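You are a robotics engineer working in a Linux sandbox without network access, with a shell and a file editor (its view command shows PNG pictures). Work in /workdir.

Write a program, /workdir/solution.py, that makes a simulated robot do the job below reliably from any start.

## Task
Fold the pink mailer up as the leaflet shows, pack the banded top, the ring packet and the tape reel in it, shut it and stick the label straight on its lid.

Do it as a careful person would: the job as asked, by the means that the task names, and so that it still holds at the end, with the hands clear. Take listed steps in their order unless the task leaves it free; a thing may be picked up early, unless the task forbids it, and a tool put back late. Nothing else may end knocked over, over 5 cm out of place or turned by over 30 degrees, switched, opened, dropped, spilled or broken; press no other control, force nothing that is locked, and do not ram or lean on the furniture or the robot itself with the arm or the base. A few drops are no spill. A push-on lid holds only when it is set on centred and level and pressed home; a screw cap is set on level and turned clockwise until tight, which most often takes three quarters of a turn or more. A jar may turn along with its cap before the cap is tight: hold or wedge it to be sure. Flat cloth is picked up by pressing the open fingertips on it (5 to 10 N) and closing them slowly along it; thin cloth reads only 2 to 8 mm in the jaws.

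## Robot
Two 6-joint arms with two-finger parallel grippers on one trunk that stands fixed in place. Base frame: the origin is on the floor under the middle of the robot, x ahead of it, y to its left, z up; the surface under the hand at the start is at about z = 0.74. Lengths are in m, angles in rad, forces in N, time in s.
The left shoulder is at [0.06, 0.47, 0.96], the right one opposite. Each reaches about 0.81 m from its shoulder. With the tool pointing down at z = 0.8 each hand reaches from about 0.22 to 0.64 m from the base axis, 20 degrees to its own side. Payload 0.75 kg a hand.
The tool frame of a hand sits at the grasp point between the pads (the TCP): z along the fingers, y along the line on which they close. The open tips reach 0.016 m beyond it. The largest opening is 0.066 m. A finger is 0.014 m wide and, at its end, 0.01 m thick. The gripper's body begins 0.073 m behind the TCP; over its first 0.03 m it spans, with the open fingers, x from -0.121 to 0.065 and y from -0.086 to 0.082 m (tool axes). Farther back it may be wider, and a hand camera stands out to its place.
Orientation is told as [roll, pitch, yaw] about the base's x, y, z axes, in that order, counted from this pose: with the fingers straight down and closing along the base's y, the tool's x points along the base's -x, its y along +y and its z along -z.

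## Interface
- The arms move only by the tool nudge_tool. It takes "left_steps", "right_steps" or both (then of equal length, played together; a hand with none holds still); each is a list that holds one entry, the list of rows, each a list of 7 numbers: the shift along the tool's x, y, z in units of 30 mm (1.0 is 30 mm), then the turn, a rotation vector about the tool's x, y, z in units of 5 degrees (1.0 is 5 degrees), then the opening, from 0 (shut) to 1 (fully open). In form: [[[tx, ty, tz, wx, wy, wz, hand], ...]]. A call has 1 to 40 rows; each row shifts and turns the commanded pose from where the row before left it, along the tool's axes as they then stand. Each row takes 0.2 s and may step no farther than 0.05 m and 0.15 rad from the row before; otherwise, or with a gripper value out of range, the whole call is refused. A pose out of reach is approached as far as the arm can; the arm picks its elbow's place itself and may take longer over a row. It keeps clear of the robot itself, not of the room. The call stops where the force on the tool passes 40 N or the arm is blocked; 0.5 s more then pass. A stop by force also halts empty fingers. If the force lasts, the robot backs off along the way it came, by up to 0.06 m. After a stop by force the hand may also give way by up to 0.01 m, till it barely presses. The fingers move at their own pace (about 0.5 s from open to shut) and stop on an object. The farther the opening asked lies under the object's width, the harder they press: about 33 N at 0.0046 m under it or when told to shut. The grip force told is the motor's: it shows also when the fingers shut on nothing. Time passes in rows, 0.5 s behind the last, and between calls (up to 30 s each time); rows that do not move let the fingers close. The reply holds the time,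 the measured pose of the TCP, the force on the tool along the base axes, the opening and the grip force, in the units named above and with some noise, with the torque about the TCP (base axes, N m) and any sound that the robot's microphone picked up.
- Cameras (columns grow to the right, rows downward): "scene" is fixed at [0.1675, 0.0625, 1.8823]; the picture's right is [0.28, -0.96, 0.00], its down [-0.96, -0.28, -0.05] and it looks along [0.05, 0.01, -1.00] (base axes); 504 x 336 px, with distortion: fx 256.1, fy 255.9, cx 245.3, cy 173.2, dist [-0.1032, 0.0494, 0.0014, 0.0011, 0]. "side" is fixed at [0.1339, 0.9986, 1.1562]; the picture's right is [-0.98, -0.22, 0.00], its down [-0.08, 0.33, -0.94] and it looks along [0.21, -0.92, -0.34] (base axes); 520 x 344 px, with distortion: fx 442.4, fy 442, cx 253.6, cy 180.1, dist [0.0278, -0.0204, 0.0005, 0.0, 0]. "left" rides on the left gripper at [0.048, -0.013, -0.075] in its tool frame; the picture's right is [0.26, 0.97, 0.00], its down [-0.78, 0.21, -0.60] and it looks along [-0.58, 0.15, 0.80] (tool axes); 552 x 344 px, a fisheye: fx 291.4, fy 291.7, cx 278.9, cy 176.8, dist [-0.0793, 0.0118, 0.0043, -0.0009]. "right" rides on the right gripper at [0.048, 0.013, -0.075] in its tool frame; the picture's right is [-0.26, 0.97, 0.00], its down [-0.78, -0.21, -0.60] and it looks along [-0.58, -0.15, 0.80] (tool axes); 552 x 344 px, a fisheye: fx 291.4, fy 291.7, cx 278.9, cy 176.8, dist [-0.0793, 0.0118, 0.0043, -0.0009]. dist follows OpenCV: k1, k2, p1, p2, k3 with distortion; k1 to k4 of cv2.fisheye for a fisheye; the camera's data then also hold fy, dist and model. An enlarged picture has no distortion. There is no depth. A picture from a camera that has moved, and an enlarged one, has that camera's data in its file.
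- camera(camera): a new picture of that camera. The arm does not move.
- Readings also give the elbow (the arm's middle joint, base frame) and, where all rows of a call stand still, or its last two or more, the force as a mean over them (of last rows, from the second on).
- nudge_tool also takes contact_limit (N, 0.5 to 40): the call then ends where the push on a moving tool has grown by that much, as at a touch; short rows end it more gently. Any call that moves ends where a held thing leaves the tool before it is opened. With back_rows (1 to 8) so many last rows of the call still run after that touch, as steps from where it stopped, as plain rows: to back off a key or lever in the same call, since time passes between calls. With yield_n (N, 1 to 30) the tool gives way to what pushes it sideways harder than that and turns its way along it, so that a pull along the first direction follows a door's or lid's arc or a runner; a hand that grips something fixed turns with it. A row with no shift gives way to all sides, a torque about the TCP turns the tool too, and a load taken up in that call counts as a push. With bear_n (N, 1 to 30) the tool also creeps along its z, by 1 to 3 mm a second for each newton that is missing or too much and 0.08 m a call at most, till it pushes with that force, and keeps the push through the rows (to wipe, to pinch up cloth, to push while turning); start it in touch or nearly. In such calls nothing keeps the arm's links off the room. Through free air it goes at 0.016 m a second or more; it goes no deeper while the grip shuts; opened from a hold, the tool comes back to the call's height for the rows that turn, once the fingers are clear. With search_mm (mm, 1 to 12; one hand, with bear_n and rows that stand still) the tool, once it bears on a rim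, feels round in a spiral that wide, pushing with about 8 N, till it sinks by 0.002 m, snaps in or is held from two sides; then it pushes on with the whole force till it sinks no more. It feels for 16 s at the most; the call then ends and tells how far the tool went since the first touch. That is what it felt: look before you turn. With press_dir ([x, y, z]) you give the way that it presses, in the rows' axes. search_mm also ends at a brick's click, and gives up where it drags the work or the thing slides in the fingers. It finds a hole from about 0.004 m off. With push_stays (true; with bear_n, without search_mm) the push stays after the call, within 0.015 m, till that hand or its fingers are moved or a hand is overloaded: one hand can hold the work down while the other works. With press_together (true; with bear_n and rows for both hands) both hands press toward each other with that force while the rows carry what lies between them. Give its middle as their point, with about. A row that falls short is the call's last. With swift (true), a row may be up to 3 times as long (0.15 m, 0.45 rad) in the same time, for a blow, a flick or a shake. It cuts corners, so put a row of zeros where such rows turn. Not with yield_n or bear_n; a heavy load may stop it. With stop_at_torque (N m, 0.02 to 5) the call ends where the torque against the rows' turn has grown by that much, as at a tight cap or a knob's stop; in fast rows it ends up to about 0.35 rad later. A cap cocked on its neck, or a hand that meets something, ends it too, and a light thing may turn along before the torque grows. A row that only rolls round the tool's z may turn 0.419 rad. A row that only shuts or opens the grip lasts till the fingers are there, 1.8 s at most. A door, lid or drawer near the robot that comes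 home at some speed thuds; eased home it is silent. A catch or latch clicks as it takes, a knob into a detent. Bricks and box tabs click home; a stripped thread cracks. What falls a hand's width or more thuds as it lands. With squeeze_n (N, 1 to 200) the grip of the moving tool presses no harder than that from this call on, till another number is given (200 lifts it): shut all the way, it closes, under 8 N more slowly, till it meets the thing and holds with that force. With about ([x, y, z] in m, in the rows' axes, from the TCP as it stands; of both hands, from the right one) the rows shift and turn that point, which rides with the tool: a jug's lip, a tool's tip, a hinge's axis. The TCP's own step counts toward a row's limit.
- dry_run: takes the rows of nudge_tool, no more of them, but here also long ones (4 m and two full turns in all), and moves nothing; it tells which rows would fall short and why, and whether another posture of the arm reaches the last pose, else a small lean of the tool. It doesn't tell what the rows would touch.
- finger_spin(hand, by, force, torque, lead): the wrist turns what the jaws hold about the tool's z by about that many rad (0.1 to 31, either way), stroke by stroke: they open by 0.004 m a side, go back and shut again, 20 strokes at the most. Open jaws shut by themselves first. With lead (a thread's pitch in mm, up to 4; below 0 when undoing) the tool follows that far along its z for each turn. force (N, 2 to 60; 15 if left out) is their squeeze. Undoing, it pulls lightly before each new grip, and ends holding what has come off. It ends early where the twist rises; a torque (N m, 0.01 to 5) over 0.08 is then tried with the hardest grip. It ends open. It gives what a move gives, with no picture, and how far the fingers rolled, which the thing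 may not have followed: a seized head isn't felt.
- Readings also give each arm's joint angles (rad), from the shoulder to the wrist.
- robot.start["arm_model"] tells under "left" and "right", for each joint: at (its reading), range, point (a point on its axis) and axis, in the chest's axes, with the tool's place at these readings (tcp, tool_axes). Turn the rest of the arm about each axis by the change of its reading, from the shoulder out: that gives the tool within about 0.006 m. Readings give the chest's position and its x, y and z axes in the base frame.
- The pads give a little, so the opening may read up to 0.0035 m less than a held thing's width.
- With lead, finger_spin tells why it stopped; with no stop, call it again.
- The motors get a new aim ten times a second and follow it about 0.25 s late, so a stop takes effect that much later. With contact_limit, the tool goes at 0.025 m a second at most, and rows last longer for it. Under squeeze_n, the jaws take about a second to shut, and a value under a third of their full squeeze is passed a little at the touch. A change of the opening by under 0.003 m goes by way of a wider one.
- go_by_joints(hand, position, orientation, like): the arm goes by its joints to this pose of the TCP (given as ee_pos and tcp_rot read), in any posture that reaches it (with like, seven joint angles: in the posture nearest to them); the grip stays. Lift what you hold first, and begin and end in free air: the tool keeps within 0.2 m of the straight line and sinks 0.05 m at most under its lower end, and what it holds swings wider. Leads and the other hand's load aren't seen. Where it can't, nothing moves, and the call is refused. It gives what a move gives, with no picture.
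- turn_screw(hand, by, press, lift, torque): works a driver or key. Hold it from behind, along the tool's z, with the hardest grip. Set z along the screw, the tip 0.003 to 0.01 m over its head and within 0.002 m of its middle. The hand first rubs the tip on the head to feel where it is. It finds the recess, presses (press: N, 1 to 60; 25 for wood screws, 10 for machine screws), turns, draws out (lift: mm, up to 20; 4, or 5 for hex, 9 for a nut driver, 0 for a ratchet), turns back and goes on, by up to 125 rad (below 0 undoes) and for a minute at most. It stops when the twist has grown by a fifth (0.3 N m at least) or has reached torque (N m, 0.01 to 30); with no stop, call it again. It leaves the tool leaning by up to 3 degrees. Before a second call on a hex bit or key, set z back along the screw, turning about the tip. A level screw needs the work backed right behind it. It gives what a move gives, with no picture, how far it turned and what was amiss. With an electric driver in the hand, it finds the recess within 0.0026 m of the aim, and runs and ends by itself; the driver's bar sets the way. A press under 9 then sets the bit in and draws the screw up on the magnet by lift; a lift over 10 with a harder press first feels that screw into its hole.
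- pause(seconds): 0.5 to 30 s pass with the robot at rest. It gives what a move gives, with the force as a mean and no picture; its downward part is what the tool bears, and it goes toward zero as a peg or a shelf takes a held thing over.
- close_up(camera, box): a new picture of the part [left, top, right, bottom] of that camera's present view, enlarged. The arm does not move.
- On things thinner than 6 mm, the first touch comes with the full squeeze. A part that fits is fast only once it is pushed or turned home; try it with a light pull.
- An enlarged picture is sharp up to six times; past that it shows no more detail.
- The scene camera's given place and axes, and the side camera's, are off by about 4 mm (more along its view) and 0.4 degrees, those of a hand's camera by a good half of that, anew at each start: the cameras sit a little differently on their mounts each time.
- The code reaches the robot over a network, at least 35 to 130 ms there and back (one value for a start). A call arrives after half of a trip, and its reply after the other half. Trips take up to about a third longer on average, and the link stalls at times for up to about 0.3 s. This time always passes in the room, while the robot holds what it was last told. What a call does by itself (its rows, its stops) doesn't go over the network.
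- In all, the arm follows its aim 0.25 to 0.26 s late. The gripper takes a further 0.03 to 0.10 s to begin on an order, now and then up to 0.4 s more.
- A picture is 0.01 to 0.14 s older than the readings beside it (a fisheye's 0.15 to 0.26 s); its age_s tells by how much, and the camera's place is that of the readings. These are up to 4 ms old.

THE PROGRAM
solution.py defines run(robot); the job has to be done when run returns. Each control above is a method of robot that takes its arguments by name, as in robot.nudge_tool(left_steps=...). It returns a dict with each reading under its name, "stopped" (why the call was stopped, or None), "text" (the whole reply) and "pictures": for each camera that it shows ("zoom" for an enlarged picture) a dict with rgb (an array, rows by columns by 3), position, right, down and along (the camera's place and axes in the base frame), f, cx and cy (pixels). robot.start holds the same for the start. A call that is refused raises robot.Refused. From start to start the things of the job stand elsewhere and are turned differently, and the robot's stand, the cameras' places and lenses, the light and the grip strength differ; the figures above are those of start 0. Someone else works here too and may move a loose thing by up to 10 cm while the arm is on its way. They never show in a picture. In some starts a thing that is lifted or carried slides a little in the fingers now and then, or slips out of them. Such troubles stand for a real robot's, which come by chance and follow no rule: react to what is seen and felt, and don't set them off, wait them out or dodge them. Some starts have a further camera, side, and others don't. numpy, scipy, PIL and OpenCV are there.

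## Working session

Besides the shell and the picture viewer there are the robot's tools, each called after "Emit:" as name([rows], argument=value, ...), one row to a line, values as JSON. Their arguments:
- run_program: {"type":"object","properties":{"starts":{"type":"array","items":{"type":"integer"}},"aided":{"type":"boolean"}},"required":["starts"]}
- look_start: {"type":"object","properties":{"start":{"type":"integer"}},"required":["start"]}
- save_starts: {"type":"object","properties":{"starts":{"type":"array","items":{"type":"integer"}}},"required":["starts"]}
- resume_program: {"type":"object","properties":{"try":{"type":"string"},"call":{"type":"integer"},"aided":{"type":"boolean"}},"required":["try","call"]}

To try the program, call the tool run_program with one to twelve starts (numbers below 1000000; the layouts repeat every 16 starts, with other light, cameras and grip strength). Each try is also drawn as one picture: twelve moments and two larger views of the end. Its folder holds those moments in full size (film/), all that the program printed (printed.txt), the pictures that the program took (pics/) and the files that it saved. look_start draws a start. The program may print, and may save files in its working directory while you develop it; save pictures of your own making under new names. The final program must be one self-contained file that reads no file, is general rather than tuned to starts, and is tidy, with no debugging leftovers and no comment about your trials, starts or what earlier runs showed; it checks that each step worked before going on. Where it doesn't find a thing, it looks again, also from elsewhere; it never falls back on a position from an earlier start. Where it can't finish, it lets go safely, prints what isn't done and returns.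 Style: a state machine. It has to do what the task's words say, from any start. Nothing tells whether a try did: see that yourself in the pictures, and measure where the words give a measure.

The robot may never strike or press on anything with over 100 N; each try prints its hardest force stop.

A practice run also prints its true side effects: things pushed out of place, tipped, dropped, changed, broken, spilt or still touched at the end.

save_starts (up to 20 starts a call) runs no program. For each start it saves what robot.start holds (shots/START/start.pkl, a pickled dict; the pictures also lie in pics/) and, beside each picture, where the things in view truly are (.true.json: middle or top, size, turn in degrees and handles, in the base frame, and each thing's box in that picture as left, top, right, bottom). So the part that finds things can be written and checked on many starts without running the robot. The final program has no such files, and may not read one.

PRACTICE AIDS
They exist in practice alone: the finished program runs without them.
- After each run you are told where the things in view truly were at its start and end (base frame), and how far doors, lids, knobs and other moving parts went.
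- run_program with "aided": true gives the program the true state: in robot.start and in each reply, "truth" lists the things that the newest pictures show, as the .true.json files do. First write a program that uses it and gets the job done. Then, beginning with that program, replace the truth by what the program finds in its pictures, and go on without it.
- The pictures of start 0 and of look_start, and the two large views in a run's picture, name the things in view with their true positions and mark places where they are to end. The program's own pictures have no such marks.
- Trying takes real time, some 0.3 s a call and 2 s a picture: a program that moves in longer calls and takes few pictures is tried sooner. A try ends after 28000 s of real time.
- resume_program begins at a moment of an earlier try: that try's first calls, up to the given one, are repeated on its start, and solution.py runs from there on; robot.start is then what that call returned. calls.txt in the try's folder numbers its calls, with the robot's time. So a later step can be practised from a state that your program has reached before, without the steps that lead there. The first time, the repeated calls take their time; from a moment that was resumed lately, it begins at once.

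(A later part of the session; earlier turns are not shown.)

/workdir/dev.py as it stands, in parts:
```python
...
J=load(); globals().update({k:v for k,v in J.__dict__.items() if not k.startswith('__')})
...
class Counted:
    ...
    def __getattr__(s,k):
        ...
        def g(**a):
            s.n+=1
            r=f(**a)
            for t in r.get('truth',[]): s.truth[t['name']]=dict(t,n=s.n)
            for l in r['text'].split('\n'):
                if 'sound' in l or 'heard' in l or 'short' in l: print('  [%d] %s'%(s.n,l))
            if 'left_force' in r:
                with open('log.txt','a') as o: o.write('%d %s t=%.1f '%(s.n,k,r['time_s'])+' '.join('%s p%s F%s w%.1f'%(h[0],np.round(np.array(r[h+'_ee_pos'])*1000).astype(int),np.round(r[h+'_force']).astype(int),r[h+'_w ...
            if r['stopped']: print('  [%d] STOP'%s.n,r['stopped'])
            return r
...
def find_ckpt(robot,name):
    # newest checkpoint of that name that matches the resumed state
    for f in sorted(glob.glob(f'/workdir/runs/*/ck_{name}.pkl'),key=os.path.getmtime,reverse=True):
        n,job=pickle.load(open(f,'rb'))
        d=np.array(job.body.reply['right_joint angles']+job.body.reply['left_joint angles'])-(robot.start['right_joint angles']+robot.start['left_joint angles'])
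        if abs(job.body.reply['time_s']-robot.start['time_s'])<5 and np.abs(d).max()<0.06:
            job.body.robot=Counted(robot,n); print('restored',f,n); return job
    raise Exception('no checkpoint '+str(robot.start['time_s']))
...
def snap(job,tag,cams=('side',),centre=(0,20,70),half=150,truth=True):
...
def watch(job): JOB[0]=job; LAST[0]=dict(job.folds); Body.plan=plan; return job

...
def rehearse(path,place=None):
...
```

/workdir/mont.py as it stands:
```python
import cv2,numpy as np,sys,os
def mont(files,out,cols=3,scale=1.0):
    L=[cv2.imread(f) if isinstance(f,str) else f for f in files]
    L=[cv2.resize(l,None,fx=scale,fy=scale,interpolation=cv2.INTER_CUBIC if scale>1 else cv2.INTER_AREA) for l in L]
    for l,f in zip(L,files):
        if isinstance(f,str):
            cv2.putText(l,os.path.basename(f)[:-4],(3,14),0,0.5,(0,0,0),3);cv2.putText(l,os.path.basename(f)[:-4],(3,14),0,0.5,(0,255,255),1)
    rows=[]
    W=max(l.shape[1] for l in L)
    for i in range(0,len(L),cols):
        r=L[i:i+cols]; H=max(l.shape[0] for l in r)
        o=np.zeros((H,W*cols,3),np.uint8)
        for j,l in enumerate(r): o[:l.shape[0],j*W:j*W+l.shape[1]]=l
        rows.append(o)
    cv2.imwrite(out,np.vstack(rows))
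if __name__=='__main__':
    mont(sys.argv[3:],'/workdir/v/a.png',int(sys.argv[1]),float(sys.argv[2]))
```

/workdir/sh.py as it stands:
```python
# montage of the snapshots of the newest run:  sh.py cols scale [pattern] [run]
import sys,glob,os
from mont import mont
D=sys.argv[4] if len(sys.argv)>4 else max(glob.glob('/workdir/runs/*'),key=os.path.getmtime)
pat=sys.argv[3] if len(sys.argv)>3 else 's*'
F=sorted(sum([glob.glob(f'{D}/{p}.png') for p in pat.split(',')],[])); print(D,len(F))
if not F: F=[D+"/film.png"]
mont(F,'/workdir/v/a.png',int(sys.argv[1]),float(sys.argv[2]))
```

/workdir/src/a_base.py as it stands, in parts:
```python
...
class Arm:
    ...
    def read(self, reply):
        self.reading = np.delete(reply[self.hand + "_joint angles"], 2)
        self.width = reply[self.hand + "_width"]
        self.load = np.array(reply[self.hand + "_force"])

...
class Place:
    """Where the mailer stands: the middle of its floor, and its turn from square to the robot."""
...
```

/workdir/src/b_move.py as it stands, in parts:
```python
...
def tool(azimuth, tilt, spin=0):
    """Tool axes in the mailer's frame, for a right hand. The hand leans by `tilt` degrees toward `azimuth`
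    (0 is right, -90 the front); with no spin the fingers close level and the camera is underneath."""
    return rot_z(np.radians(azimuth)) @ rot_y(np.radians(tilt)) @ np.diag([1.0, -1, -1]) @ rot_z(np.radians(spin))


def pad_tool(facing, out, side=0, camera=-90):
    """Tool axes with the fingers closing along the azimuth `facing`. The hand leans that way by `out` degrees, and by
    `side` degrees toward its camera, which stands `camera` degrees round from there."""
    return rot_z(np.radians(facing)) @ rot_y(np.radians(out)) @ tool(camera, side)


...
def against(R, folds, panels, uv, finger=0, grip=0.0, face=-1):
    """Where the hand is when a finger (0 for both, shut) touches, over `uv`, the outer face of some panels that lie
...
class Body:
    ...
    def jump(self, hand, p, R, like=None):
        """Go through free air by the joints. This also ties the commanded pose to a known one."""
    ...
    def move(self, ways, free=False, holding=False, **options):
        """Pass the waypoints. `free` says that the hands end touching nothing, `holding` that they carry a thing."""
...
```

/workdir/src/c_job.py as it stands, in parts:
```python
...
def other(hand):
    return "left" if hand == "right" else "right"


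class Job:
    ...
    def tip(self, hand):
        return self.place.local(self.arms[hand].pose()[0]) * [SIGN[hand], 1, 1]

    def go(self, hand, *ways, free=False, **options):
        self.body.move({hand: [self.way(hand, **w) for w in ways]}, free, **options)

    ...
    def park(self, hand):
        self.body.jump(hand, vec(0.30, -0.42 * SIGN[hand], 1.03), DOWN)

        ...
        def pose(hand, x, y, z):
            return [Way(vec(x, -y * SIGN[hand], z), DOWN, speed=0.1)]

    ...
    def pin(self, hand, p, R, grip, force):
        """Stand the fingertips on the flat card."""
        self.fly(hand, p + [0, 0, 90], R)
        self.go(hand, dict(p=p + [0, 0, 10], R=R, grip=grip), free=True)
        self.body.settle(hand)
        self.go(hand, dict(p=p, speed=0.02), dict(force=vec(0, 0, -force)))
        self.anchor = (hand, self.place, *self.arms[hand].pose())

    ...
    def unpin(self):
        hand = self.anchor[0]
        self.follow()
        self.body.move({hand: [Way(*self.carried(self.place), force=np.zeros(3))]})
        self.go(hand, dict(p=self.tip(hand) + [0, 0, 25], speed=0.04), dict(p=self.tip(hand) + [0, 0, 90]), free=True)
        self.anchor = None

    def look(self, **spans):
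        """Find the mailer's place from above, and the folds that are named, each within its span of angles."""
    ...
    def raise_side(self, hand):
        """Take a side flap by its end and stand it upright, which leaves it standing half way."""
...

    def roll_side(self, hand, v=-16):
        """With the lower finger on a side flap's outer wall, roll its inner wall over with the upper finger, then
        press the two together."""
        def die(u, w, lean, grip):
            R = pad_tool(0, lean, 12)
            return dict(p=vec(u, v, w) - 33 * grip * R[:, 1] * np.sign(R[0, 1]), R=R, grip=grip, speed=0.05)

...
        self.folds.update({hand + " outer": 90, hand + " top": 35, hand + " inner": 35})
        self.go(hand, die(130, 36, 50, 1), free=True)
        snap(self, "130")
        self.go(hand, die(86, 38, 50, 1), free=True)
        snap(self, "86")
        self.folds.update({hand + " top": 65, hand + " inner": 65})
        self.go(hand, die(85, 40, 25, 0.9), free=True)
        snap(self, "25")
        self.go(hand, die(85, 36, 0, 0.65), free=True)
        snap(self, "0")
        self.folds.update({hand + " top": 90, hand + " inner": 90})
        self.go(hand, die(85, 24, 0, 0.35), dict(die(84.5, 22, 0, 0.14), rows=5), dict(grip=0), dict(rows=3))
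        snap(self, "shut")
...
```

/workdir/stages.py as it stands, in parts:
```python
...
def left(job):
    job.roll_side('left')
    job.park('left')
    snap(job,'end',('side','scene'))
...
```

View /workdir/v/a.png

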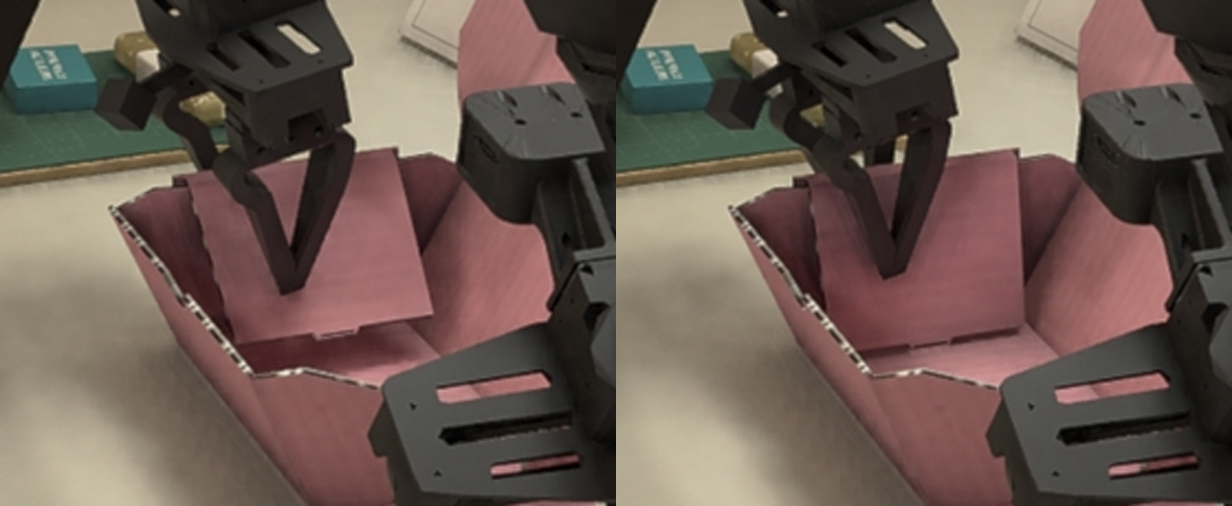

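```bash
cd /workdir; python - <<'E'
s=open('/workdir/src/c_job.py').read()
a=s.index('        self.go(hand, dict(die(255, 110'); 
s=s[:a]+'''        self.go(hand, dict(die(255, 110, 50, 1), speed=0.1), dict(die(255, 38, 50, 1), speed=0.1), free=True)
        self.folds.update({hand + " outer": 90, hand + " top": 65, hand + " inner": 65})
        self.go(hand, die(125, 38, 50, 1), die(90, 40, 28, 0.9), die(85, 36, 0, 0.7), die(85, 21, 0, 0.58), free=True)
        snap(self, "deep")
        self.folds.update({hand + " top": 90, hand + " inner": 90})
        self.go(hand, dict(die(85, 24, 0, 0.35), rows=3))
        snap(self, "0.35")
        self.go(hand, dict(die(84.5, 28, 0, 0.14), rows=3))
        snap(self, "0.14")
        self.go(hand, dict(grip=0), dict(rows=3))
        snap(self, "shut")
        self.go(hand, dict(grip=0.5, rows=2), dict(p=self.tip(hand) + [0, -18, 90]), free=True)
'''
open('/workdir/src/c_job.py','w').write(s)
E
```

```text
(no output)
```

Emit:
resume_program(try="056_start5", call=181, aided=true)

```text
start 5: the program ran to its end; ended at 380 s after 14 calls; force stops 0; side effects: order box right side is still touched; picture: runs/058_start5/film.png
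truly, at the start (base frame, m): pink mailer middle [0.334, 0.048, 0.741], turned -101.0 degrees; banded top middle [0.447, 0.372, 0.757], turned -83.0 degrees; pink mailer inside top [0.338, 0.047, 0.743], turned -101.0 degrees; ring packet middle [0.372, 0.389, 0.757], turned -95.0 degrees; tape reel middle [0.304, 0.341, 0.757], turned -87.0 degrees; label middle [0.325, -0.325, 0.815], turned -90.0 degrees; small green board middle [0.378, 0.369, 0.744], turned -87.0 degrees; pink mailer left inner wall middle [0.373, 0.243, 0.741], turned to 0.0 degrees (shut 90.0, open 0.0); pink mailer left wall top middle [0.365, 0.205, 0.741], turned to 0.0 degrees (shut 90.0, open 0.0); pink mailer right outer wall middle [0.31, -0.07, 0.741], turned to -0.0 degrees (shut 90.0, open 0.0); pink mailer right front ear middle [0.232, -0.035, 0.741], turned to -0.0 degrees (shut 90.0, open 0.0); pink mailer right wall top middle [0.302, -0.109, 0.741], turned to 0.0 degrees (shut 90.0, open 0.0); pink mailer front wall middle [0.25, 0.065, 0.741], turned to -0.0 degrees (shut 90.0, open 0.0); pink mailer left outer wall middle [0.357, 0.166, 0.741], turned to -0.0 degrees (shut 90.0, open 0.0); pink mailer right back ear middle [0.396, -0.068, 0.741], turned to 0.0 degrees (shut 90.0, open 0.0); pink mailer right inner wall middle [0.295, -0.147, 0.741], turned to 0.0 degrees (shut 90.0, open 0.0)
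truly, at the end (base frame, m): pink mailer middle [0.405, 0.023, 0.742], turned -88.0 degrees; banded top middle [0.447, 0.372, 0.757], turned -83.0 degrees; pink mailer inside top [0.409, 0.023, 0.743], turned -88.0 degrees; ring packet middle [0.372, 0.389, 0.757], turned -95.0 degrees; tape reel middle [0.304, 0.341, 0.757], turned -87.0 degrees; label middle [0.325, -0.325, 0.815], turned -90.0 degrees; pink mailer right wall top middle [0.41, -0.137, 0.741], turned to 1.8 degrees (shut 90.0, open 0.0); pink mailer right outer wall middle [0.409, -0.097, 0.741], turned to -0.1 degrees (shut 90.0, open 0.0); pink mailer right inner wall middle [0.412, -0.175, 0.743], turned to -0.0 degrees (shut 90.0, open 0.0); pink mailer right front ear middle [0.361, -0.071, 0.781], turned to 55.6 degrees (shut 90.0, open 0.0); pink mailer right back ear middle [0.457, -0.066, 0.781], turned to 58.3 degrees (shut 90.0, open 0.0); pink mailer right lid wing middle [0.512, -0.072, 0.847], turned to -0.8 degrees (shut 90.0, open 0.0); pink mailer front wall middle [0.341, 0.021, 0.774], turned to 65.7 degrees (shut 90.0, open 0.0); pink mailer back wall middle [0.47, 0.026, 0.774], turned to 62.6 degrees (shut 90.0, open 0.0); label feeder middle [0.365, -0.325, 0.777], turned -90.0 degrees; pink mailer lid middle [0.509, 0.027, 0.849], turned to 0.5 degrees (shut 90.0, open 0.0)
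truly, parts that move: pink mailer left inner wall turns from 90 (shut) to 0 (open) degrees: 0 at the start, 0 to 108.3 on the way, 108.3 at the end; pink mailer left wall top turns from 90 (shut) to 0 (open) degrees: 0 at the start, 0 to 106.4 on the way, 70.2 at the end; pink mailer right outer wall turns from 90 (shut) to 0 (open) degrees: -0 at the start, -1 to 2.7 on the way, -0.1 at the end; pink mailer right front ear turns from 90 (shut) to 0 (open) degrees: -0 at the start, -0 to 55.7 on the way, 55.6 at the end; pink mailer right wall top turns from 90 (shut) to 0 (open) degrees: 0 at the start, 0 to 3.2 on the way, 1.8 at the end; pink mailer front wall turns from 90 (shut) to 0 (open) degrees: -0 at the start, -0 to 65.7 on the way, 65.7 at the end; pink mailer left outer wall turns from 90 (shut) to 0 (open) degrees: -0 at the start, -0 to 90 on the way, 89.5 at the end; pink mailer right back ear turns from 90 (shut) to 0 (open) degrees: 0 at the start, 0 to 58.4 on the way, 58.3 at the end
restored /workdir/runs/056_start5/ck_raised.pkl 181
  [183] near: l:fing-left inner=-1 l:fing-left outer=0 l:fing-left top=2 l:fing-left front ear=2 l:brk-lid=3 l:brk-left wing=3
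[185] 01 deep: L[-68 -15 19] e[-2 1 -2] F[-2 -1 1] w38 R[140 -4 5] e[-2 2 -1] F[ 1 -1 18] w66  LBE=90 LFE=89 LIW=47 LOW=90 LWT=106 RBE=58 RFE=56 RWT=1 | box [-7 -8  2] yaw 0.7 tilt 0
  [186] near: l:fing-left outer=0 l:fing-left top=1 l:fing-left front ear=2 l:fing-left inner=3 l:brk-lid=3 l:brk-left wing=3
[187] 02 0.35: L[-73 -15 24] e[1 1 0] F[ 9 6 -3] w25 R[140 -4 5] e[-2 2 -1] F[ 1 -2 19] w66  LBE=89 LFE=89 LIW=68 LOW=89 LWT=96 RBE=58 RFE=56 ROW=2 RWT=1 | box [-7 -8  5] yaw 0.7 tilt 2
  [188] near: l:fing-left inner=-0 l:fing-left outer=-0 l:fing-left top=0 l:fing-left front ear=2 l:brk-lid=4 l:brk-left wing=4 l:brk-tuck=5
[189] 03 0.14: L[-78 -15 29] e[1 1 1] F[ 7 5 -6] w12 R[140 -4 5] e[-2 2 -1] F[ 1 -1 18] w66  LBE=89 LFE=89 LIW=107 LOW=89 LWT=70 RBE=58 RFE=56 ROW=3 RWT=1 | box [-7 -8  6] yaw 0.7 tilt 3
  [190] near: l:fing-left front ear=-1 l:fing-left top=0 l:fing-left outer=2 l:fing-left inner=2 l:brk-lid=4 l:brk-tuck=5 l:brk-left wing=6
[191] 04 shut: L[-80 -16 28] e[0 0 0] F[ 8 6 -6] w10 R[140 -4 5] e[-2 1 -1] F[ 1 -2 20] w66  LBE=89 LFE=89 LIW=108 LOW=89 LWT=70 RBE=58 RFE=56 ROW=-1 RWT=3 | box [-7 -8  7] yaw 0.7 tilt 2
  [192] near: l:brk-lid=4 l:fing-left inner=5 l:fing-left top=5 l:fing-left outer=5 l:brk-tuck=5 l:brk-left wing=6
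[195] 05 end: R[140 -4 5] e[-2 2 -1] F[ 1 -2 18] w66  BW=63 FW=66 RBE=58 RFE=56 RLW=-1 RWT=2 | box [-7 -8  2] yaw 0.7 tilt 0
== checkpoint left: call 195, t=379.9
```

```bash
cd /workdir; python sh.py 3 0.7 's*side'
```

```text
/workdir/runs/058_start5 5
```

View /workdir/v/a.png

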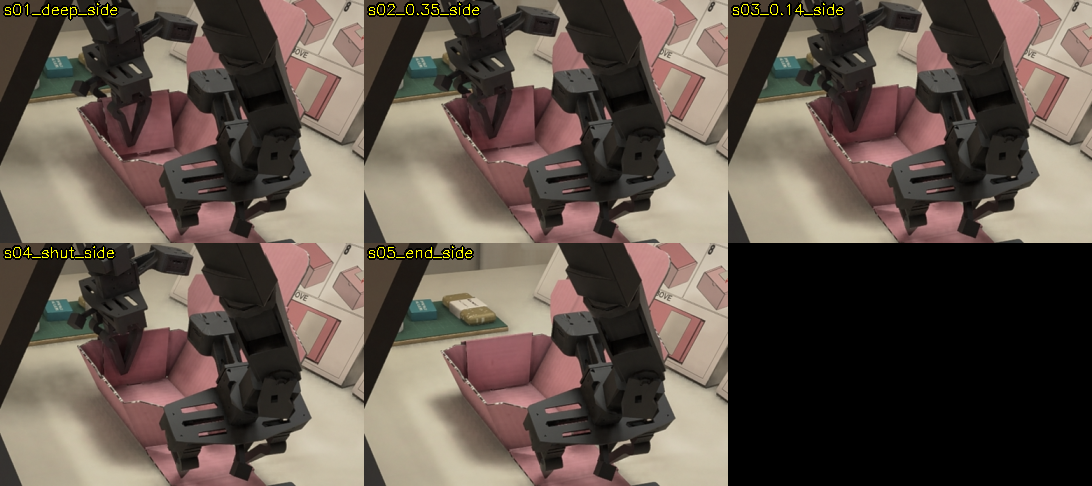

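```bash
cd /workdir; python - <<'E'
s=open('/workdir/dev.py').read()
s=s.replace("if 'sound' in l or 'heard' in l or 'short' in l: print('  [%d] %s'%(s.n,l))","if l.strip() and not re.match(r'(time_s|left_|right_|chest|stopped|truth|.*picture|.*camera)',l): print('  [%d] %s'%(s.n,l[:200]))")
open('/workdir/dev.py','w').write(s)
E
cat > solution.py <<'E'
import sys; sys.path.insert(0,'/workdir')
from stages import *
def run(robot):
    job=watch(find_ckpt(robot,'raised')); J.snap=lambda *a,**k:None
    job.roll_side('left')
    print(job.body.reply.keys())
    job.nocheck=1
    def both(tag): snap(job,tag,('side','scene'))
    # press the top down
    R=pad_tool(0,0,12)
    job.go('left',dict(p=vec(80,-10,110),R=pad_tool(90,0,20,-90),grip=0),free=True)
    job.go('left',dict(p=vec(80,-10,78),speed=0.03),dict(force=-8*EZ))
    both('pressed')
    job.go('left',dict(p=vec(85,-10,120),force=0*EZ),free=True)
    # front wall upright
    R=pad_tool(-90,10,25,90)
    job.go('left',dict(p=vec(40,-100,120),R=R),dict(p=vec(40,-100,55)),dict(p=vec(40,-60,55),speed=0.03),free=True)
    both('front')
    job.go('left',dict(p=vec(40,-100,55)),dict(p=vec(60,-100,120)),free=True)
    both('after')
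E
```

```text
(no output)
```

Emit:
resume_program(try="056_start5", call=181, aided=true)

```text
start 5: the program ran to its end; ended at 393 s after 18 calls; force stops 0; side effects: order box right side is still touched; picture: runs/059_start5/film.png
truly, at the start (base frame, m): pink mailer middle [0.334, 0.048, 0.741], turned -101.0 degrees; banded top middle [0.447, 0.372, 0.757], turned -83.0 degrees; pink mailer inside top [0.338, 0.047, 0.743], turned -101.0 degrees; ring packet middle [0.372, 0.389, 0.757], turned -95.0 degrees; tape reel middle [0.304, 0.341, 0.757], turned -87.0 degrees; label middle [0.325, -0.325, 0.815], turned -90.0 degrees; small green board middle [0.378, 0.369, 0.744], turned -87.0 degrees; pink mailer left inner wall middle [0.373, 0.243, 0.741], turned to 0.0 degrees (shut 90.0, open 0.0); pink mailer left wall top middle [0.365, 0.205, 0.741], turned to 0.0 degrees (shut 90.0, open 0.0); pink mailer right outer wall middle [0.31, -0.07, 0.741], turned to -0.0 degrees (shut 90.0, open 0.0); pink mailer right front ear middle [0.232, -0.035, 0.741], turned to -0.0 degrees (shut 90.0, open 0.0); pink mailer right wall top middle [0.302, -0.109, 0.741], turned to 0.0 degrees (shut 90.0, open 0.0); pink mailer front wall middle [0.25, 0.065, 0.741], turned to -0.0 degrees (shut 90.0, open 0.0); pink mailer left outer wall middle [0.357, 0.166, 0.741], turned to -0.0 degrees (shut 90.0, open 0.0); pink mailer right back ear middle [0.396, -0.068, 0.741], turned to 0.0 degrees (shut 90.0, open 0.0); pink mailer right inner wall middle [0.295, -0.147, 0.741], turned to 0.0 degrees (shut 90.0, open 0.0)
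truly, at the end (base frame, m): pink mailer middle [0.412, 0.022, 0.742], turned -90.0 degrees; banded top middle [0.447, 0.372, 0.757], turned -83.0 degrees; pink mailer inside top [0.416, 0.022, 0.743], turned -90.0 degrees; ring packet middle [0.372, 0.389, 0.757], turned -95.0 degrees; tape reel middle [0.304, 0.341, 0.757], turned -87.0 degrees; label middle [0.325, -0.325, 0.815], turned -90.0 degrees; pink mailer right wall top middle [0.412, -0.137, 0.741], turned to 1.2 degrees (shut 90.0, open 0.0); pink mailer right outer wall middle [0.412, -0.098, 0.741], turned to -0.1 degrees (shut 90.0, open 0.0); pink mailer right inner wall middle [0.412, -0.176, 0.742], turned to -0.0 degrees (shut 90.0, open 0.0); pink mailer right front ear middle [0.371, -0.07, 0.78], turned to 55.6 degrees (shut 90.0, open 0.0); pink mailer right back ear middle [0.46, -0.069, 0.781], turned to 58.2 degrees (shut 90.0, open 0.0); pink mailer left front ear middle [0.375, 0.103, 0.781], turned to 89.2 degrees (shut 90.0, open 0.0); pink mailer left wall top middle [0.412, 0.103, 0.815], turned to 81.3 degrees (shut 90.0, open 0.0); pink mailer front wall middle [0.353, 0.022, 0.776], turned to 75.2 degrees (shut 90.0, open 0.0); pink mailer left inner wall middle [0.412, 0.099, 0.78], turned to 98.1 degrees (shut 90.0, open 0.0); pink mailer right lid wing middle [0.516, -0.076, 0.847], turned to -0.7 degrees (shut 90.0, open 0.0)
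truly, parts that move: pink mailer left inner wall turns from 90 (shut) to 0 (open) degrees: 0 at the start, 0 to 109.2 on the way, 98.1 at the end; pink mailer left wall top turns from 90 (shut) to 0 (open) degrees: 0 at the start, 0 to 106.4 on the way, 81.3 at the end; pink mailer right outer wall turns from 90 (shut) to 0 (open) degrees: -0 at the start, -4 to 2.9 on the way, -0.1 at the end; pink mailer right front ear turns from 90 (shut) to 0 (open) degrees: -0 at the start, -0 to 55.7 on the way, 55.6 at the end; pink mailer right wall top turns from 90 (shut) to 0 (open) degrees: 0 at the start, 0 to 5.1 on the way, 1.2 at the end; pink mailer front wall turns from 90 (shut) to 0 (open) degrees: -0 at the start, -0 to 75.2 on the way, 75.2 at the end; pink mailer left outer wall turns from 90 (shut) to 0 (open) degrees: -0 at the start, -0 to 90 on the way, 89.5 at the end; pink mailer right back ear turns from 90 (shut) to 0 (open) degrees: 0 at the start, 0 to 58.4 on the way, 58.2 at the end
t the tool's z of: [4.014, -1.92]
  [185] near: l:fing-left outer=0 l:fing-left top=1 l:fing-left front ear=2 l:fing-left inner=3 l:brk-lid=3 l:brk-left wing=3
  [185] left joints allow a turn about the tool's z of: [4.014, -1.92]
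  [186] near: l:fing-left inner=-0 l:fing-left outer=-0 l:fing-left top=0 l:fing-left front ear=2 l:brk-lid=4 l:brk-left wing=4 l:brk-tuck=5
  [186] left joints allow a turn about the tool's z of: [4.014, -1.92]
  [187] near: l:fing-left front ear=-1 l:fing-left top=0 l:fing-left outer=2 l:fing-left inner=2 l:brk-lid=4 l:brk-tuck=5 l:brk-left wing=6
  [187] left joints allow a turn about the tool's z of: [4.014, -1.92]
  [188] near: l:brk-lid=4 l:fing-left inner=5 l:fing-left top=5 l:fing-left outer=5 l:brk-tuck=5 l:brk-left wing=6
  [188] left joints allow a turn about the tool's z of: [4.014, -1.92]
dict_keys(['stopped', 'text', 'time_s', 'left_ee_pos', 'left_tcp_rot', 'left_force', 'left_moment', 'left_width', 'left_grip_force', 'left_joint angles', 'left_elbow', 'right_ee_pos', 'right_tcp_rot', 'right_force', 'right_moment', 'right_width', 'right_grip_force', 'right_joint angles', 'right_elbow', "left joints allow a turn about the tool's z of", 'chest position', 'chest axes', 'truth', 'pictures'])
  [189] left joints allow a turn about the tool's z of: [1.92, -4.014]
  [189] heard: click
  [190] left joints allow a turn about the tool's z of: [1.92, -4.189]
  [191] 2.44 times; it has an f, cx and cy of its own
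  [192] 3.49 times; it has an f, cx and cy of its own
[192] 01 pressed: L[-82 -10 76] e[-2 0 -2] F[-1 -2 12] w0 R[139 -3 5] e[-3 2 -1] F[-1 0 16] w66  LBE=89 LFE=89 LIW=99 LOW=89 LWT=81 RBE=58 RFE=56 RWT=1 | box [-7 -8  1] yaw 0.7 tilt 0
  [193] left joints allow a turn about the tool's z of: [1.92, -4.014]
  [194] left joints allow a turn about the tool's z of: [1.92, -4.014]
  [195] 2.44 times; it has an f, cx and cy of its own
  [196] 3.49 times; it has an f, cx and cy of its own
[196] 02 front: L[-35 -70 53] e[ 5 -10 -2] F[-9 -9 4] w0 R[141 -2 5] e[-1 4 -1] F[ 0 -1 17] w66  FW=75 LFE=89 LIW=98 LOW=90 LWT=81 RBE=58 RFE=56 RWT=1 | box [-6 -2  2] yaw -1.3 tilt 0
  [197] left joints allow a turn about the tool's z of: [2.094, -3.84]
  [198] 2.44 times; it has an f, cx and cy of its own
  [199] 3.49 times; it has an f, cx and cy of its own
[199] 03 after: L[ -61 -100 120] e[-1 0 0] F[ 5 4 -4] w0 R[142 -2 5] e[ 0 4 -1] F[ 1 -2 17] w66  FW=75 LFE=89 LIW=98 LWT=81 RBE=58 RFE=56 RLW=-1 RWT=1 | box [-6 -1  2] yaw -1.3 tilt 0
```

```bash
cd /workdir; python sh.py 3 0.7 's0*'
```

```text
/workdir/runs/059_start5 6
```

View /workdir/v/a.png

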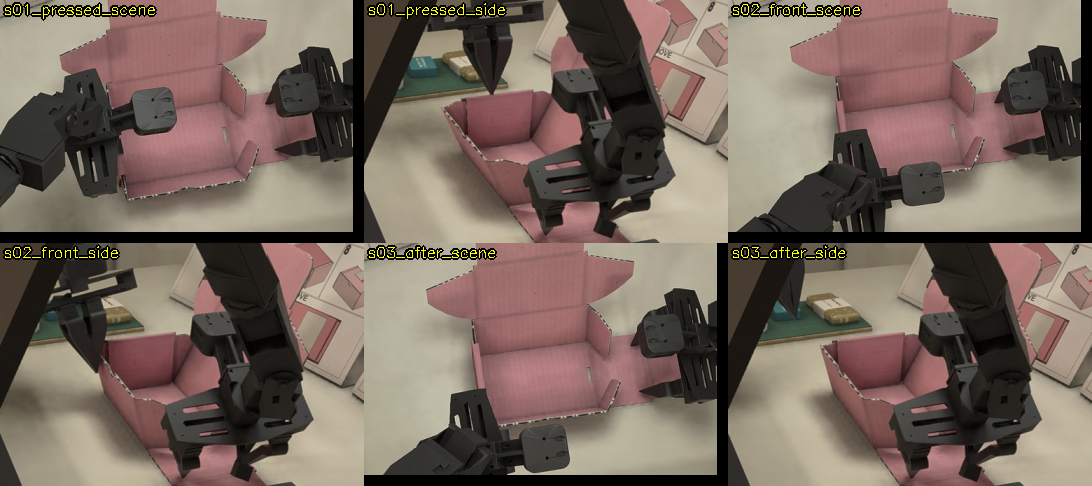

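```bash
cd /workdir; python - <<'E'
s=open('/workdir/dev.py').read()
s=s.replace("if l.strip() and not re.match(r'(time_s|left_|right_|chest|stopped|truth|.*picture|.*camera)',l): print","if 'heard' in l or 'short' in l: print")
open('/workdir/dev.py','w').write(s)
s=open('/workdir/src/c_job.py').read()
a=s.index('    def roll_side'); 
s=s[:a]+'''    def die(self, u, w, lean, grip, **rest):
        """The hand over a side wall, with the end of its outer pad at u and w."""
        R = pad_tool(0, lean, 12)
        return dict(p=vec(u, -16, w) - 33 * grip * R[:, 1] * np.sign(R[0, 1]), R=R, grip=grip, **{"speed": 0.05, **rest})

    def roll_side(self, hand):
        """Push a side flap up and roll its inner wall over with one finger, while the other backs its outer wall,
        then press the two together. Tells whether the tab clicked."""
        die = self.die
        self.go(hand, die(255, 120, 33, 1, speed=0.1), die(255, 56, 33, 1, speed=0.1), free=True)
        self.folds.update({hand + " outer": 90, hand + " top": 65, hand + " inner": 65})
        self.go(hand, die(135, 54, 33, 1), die(92, 42, 25, 0.9), die(85, 36, 0, 0.7), die(85, 20, 0, 0.58), free=True)
        snap(self, "deep")
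        self.folds.update({hand + " top": 82, hand + " inner": 98, "front": 68, "back": 66})
        self.go(hand, die(85, 22, 0, 0.35, rows=3), die(84.5, 25, 0, 0.14, rows=3), dict(grip=0), dict(rows=2))
        snap(self, "shut")
        self.go(hand, die(84.5, 20, 0, 0, rows=3), dict(grip=0.5), dict(rows=2), die(96, 100, 0, 0.5, speed=0.08), free=True)

    def hold_side(self, hand):
        """Press on top of a rolled side wall with both fingertips."""
        self.pin(hand, vec(75, 0, 80), tool(0, 33), 0.8, 14)

    def carry(self, hand, goal):
        """Take the mailer by a rolled side wall and slide it to a place."""
        self.go(hand, self.die(96, 100, 0, 0.5, speed=0.1), self.die(96, 45, 0, 0.5), free=True)
        self.go(hand, dict(grip=0), dict(rows=2))
        self.place = goal
        self.go(hand, self.die(80, 46, 0, 0), dict(grip=0.5), dict(rows=2), self.die(96, 100, 0, 0.5), free=True)

    def square_walls(self):
        """Push the front and back walls upright against each other."""
        def both(angle, gap=0, up=0, push=0):
            folds = {"front": angle, "back": angle}
            ways = {}
            for hand, wall, u, s, R in (("left", "front", -45, -1, tool(-50, 35)), ("right", "back", 55, 1, tool(25, 52))):
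                p = against(R, folds, [wall], (u, s * 105)) + [0, s * gap, 0] - up * R[:, 2]
                ways[hand] = self.way(hand, p, R, vec(0, -s * push, 0), grip=0, speed=0.04)
            return ways

        start = min(self.folds["front"], self.folds["back"])
        for hand, way in both(start, 10, 70).items():
            self.body.jump(hand, way.p, way.R)
        self.body.move({h: [w] for h, w in both(start, 10).items()}, free=True)
        self.folds.update(front=90, back=90)
        steps = [both(start), both(90, push=3), both(90, push=8)]
        self.body.move({h: [s[h] for s in steps] for h in HANDS})
        snap(self, "squeezed", ("side", "scene"))
        steps = [both(90), both(90, 12), both(90, 15, 70)]
        self.body.move({h: [s[h] for s in steps] for h in HANDS}, free=True)
'''
open('/workdir/src/c_job.py','w').write(s)
s=open('/workdir/stages.py').read()
s=s.replace('''    job.roll_side('left')
    job.park('left')
    snap(job,'end',('side','scene'))
''','''    job.roll_side('left')
    job.hold_side('left'); snap(job,'pressed'); job.unpin()
    job.anchor=('right',job.place,*job.arms['right'].pose()); job.unpin(); job.park('right')
    job.look(back=(50,95),front=(50,95))
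    job.carry('left',Place(0.355,0.05,0))
    job.hold_side('left')
    job.look(back=(50,95),front=(50,95))
    snap(job,'end')
def raised2(job):
    job.raise_side('right')
    snap(job,'raised')
def right(job):
    job.roll_side('right')
    job.unpin(); job.park('left')
    job.hold_side('right'); snap(job,'pressed'); job.unpin(); job.park('right')
    job.look(back=(50,95),front=(50,95))
def box(job):
    job.square_walls()
    job.park('left'); job.park('right')
    job.look(back=(60,95),front=(60,95))
    snap(job,'end',('side','scene'))
''')
open('/workdir/stages.py','w').write(s)
E
cat > r.py <<'E'
from stages import *
import stages
job=rehearse('runs/056_start5/ck_raised.pkl'); stages.snap=J.snap
left(job); raised2(job); right(job); box(job)
E
python r.py | cut -c1-200
```

```text
  [2] near: l:fing-left inner=-1 l:fing-left top=-1 l:fing-left outer=-1 l:fing-left front ear=2 l:brk-lid=3 l:brk-left wing=3
[2] deep: L[-66 -16 20] e[0 0 0] F[ 3 6 -3] w38 R[140 -3 5] e[-2 2 -1] F[ 1 -1 17] w66 
  [3] near: l:fing-left inner=-1 l:fing-left top=-1 l:fing-left front ear=-0 l:fing-left outer=0
[3] shut: L[-80 -16 25] e[0 0 0] F[ 3 6 -3] w2 R[140 -3 5] e[-2 2 -1] F[ 1 -1 17] w66 
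  [4] near: l:fing-left front ear=-1 l:fing-left top=-1 l:fing-left outer=-0 l:fing-left inner=3
[7] pressed: L[-75 0 80] e[0 0 0] F[ 3 6 -3] w56 R[140 -3 5] e[-2 2 -1] F[ 1 -1 17] w66 
  [14] near: l:fing-left top=-1 l:fing-left front ear=0 l:fing-left inner=2 l:fing-left outer=2
  [15] near: l:fing-left top=-1 l:fing-left inner=-0 l:brk-tuck=-0 l:fing-left front ear=-0 l:fing-left outer=2
[18] end: L[-75 0 80] e[0 0 0] F[ 3 6 -3] w56 
  edge -0.0 1.4
[26] upright: L[-75 0 80] e[0 0 0] F[ 3 6 -3] w56 R[ 84 -22 133] e[0 0 0] F[ 1 -1 17] w2 
[28] raised: L[-75 0 80] e[0 0 0] F[ 3 6 -3] w56 R[178 -22 155] e[0 0 0] F[ 1 -1 17] w33 
  [30] near: r:fing-right inner=-1 r:fing-right outer=0 r:fing-right top=1 r:fing-right front ear=2
[30] deep: L[-75 0 80] e[0 0 0] F[ 3 6 -3] w56 R[ 66 -16 20] e[0 0 0] F[ 1 -1 17] w38 
  [31] near: r:fing-right inner=-1 r:fing-right top=-1 r:fing-right front ear=-0 r:fing-right outer=0
[31] shut: L[-75 0 80] e[0 0 0] F[ 3 6 -3] w56 R[ 80 -16 25] e[0 0 0] F[ 1 -1 17] w2 
  [32] near: r:fing-right front ear=-1 r:fing-right top=-1 r:fing-right outer=-0 r:fing-right inner=3
[38] pressed: R[75 0 80] e[0 0 0] F[ 1 -1 17] w56 
  [44] near: l:cam-plate=-11 r:fing-right wing=-1 r:rail-right wing=-0 r:brk-tuck=5 r:wrist-right wing=5
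  [45] near: l:cam-plate=-11 r:rail-right wing=-1 r:fing-right wing=-1 r:brk-tuck=-0 r:fing-back=1 r:fing-right back ear=3 r:wrist-right wing=4
[45] squeezed: L[ 45 -61 57] e[0 0 0] F[ 3 6 -3] w2 R[55 61 57] e[0 0 0] F[ 1 -1 17] w2 
  [46] near: r:rail-right wing=-1 l:cam-plate=5
[48] end:  
```

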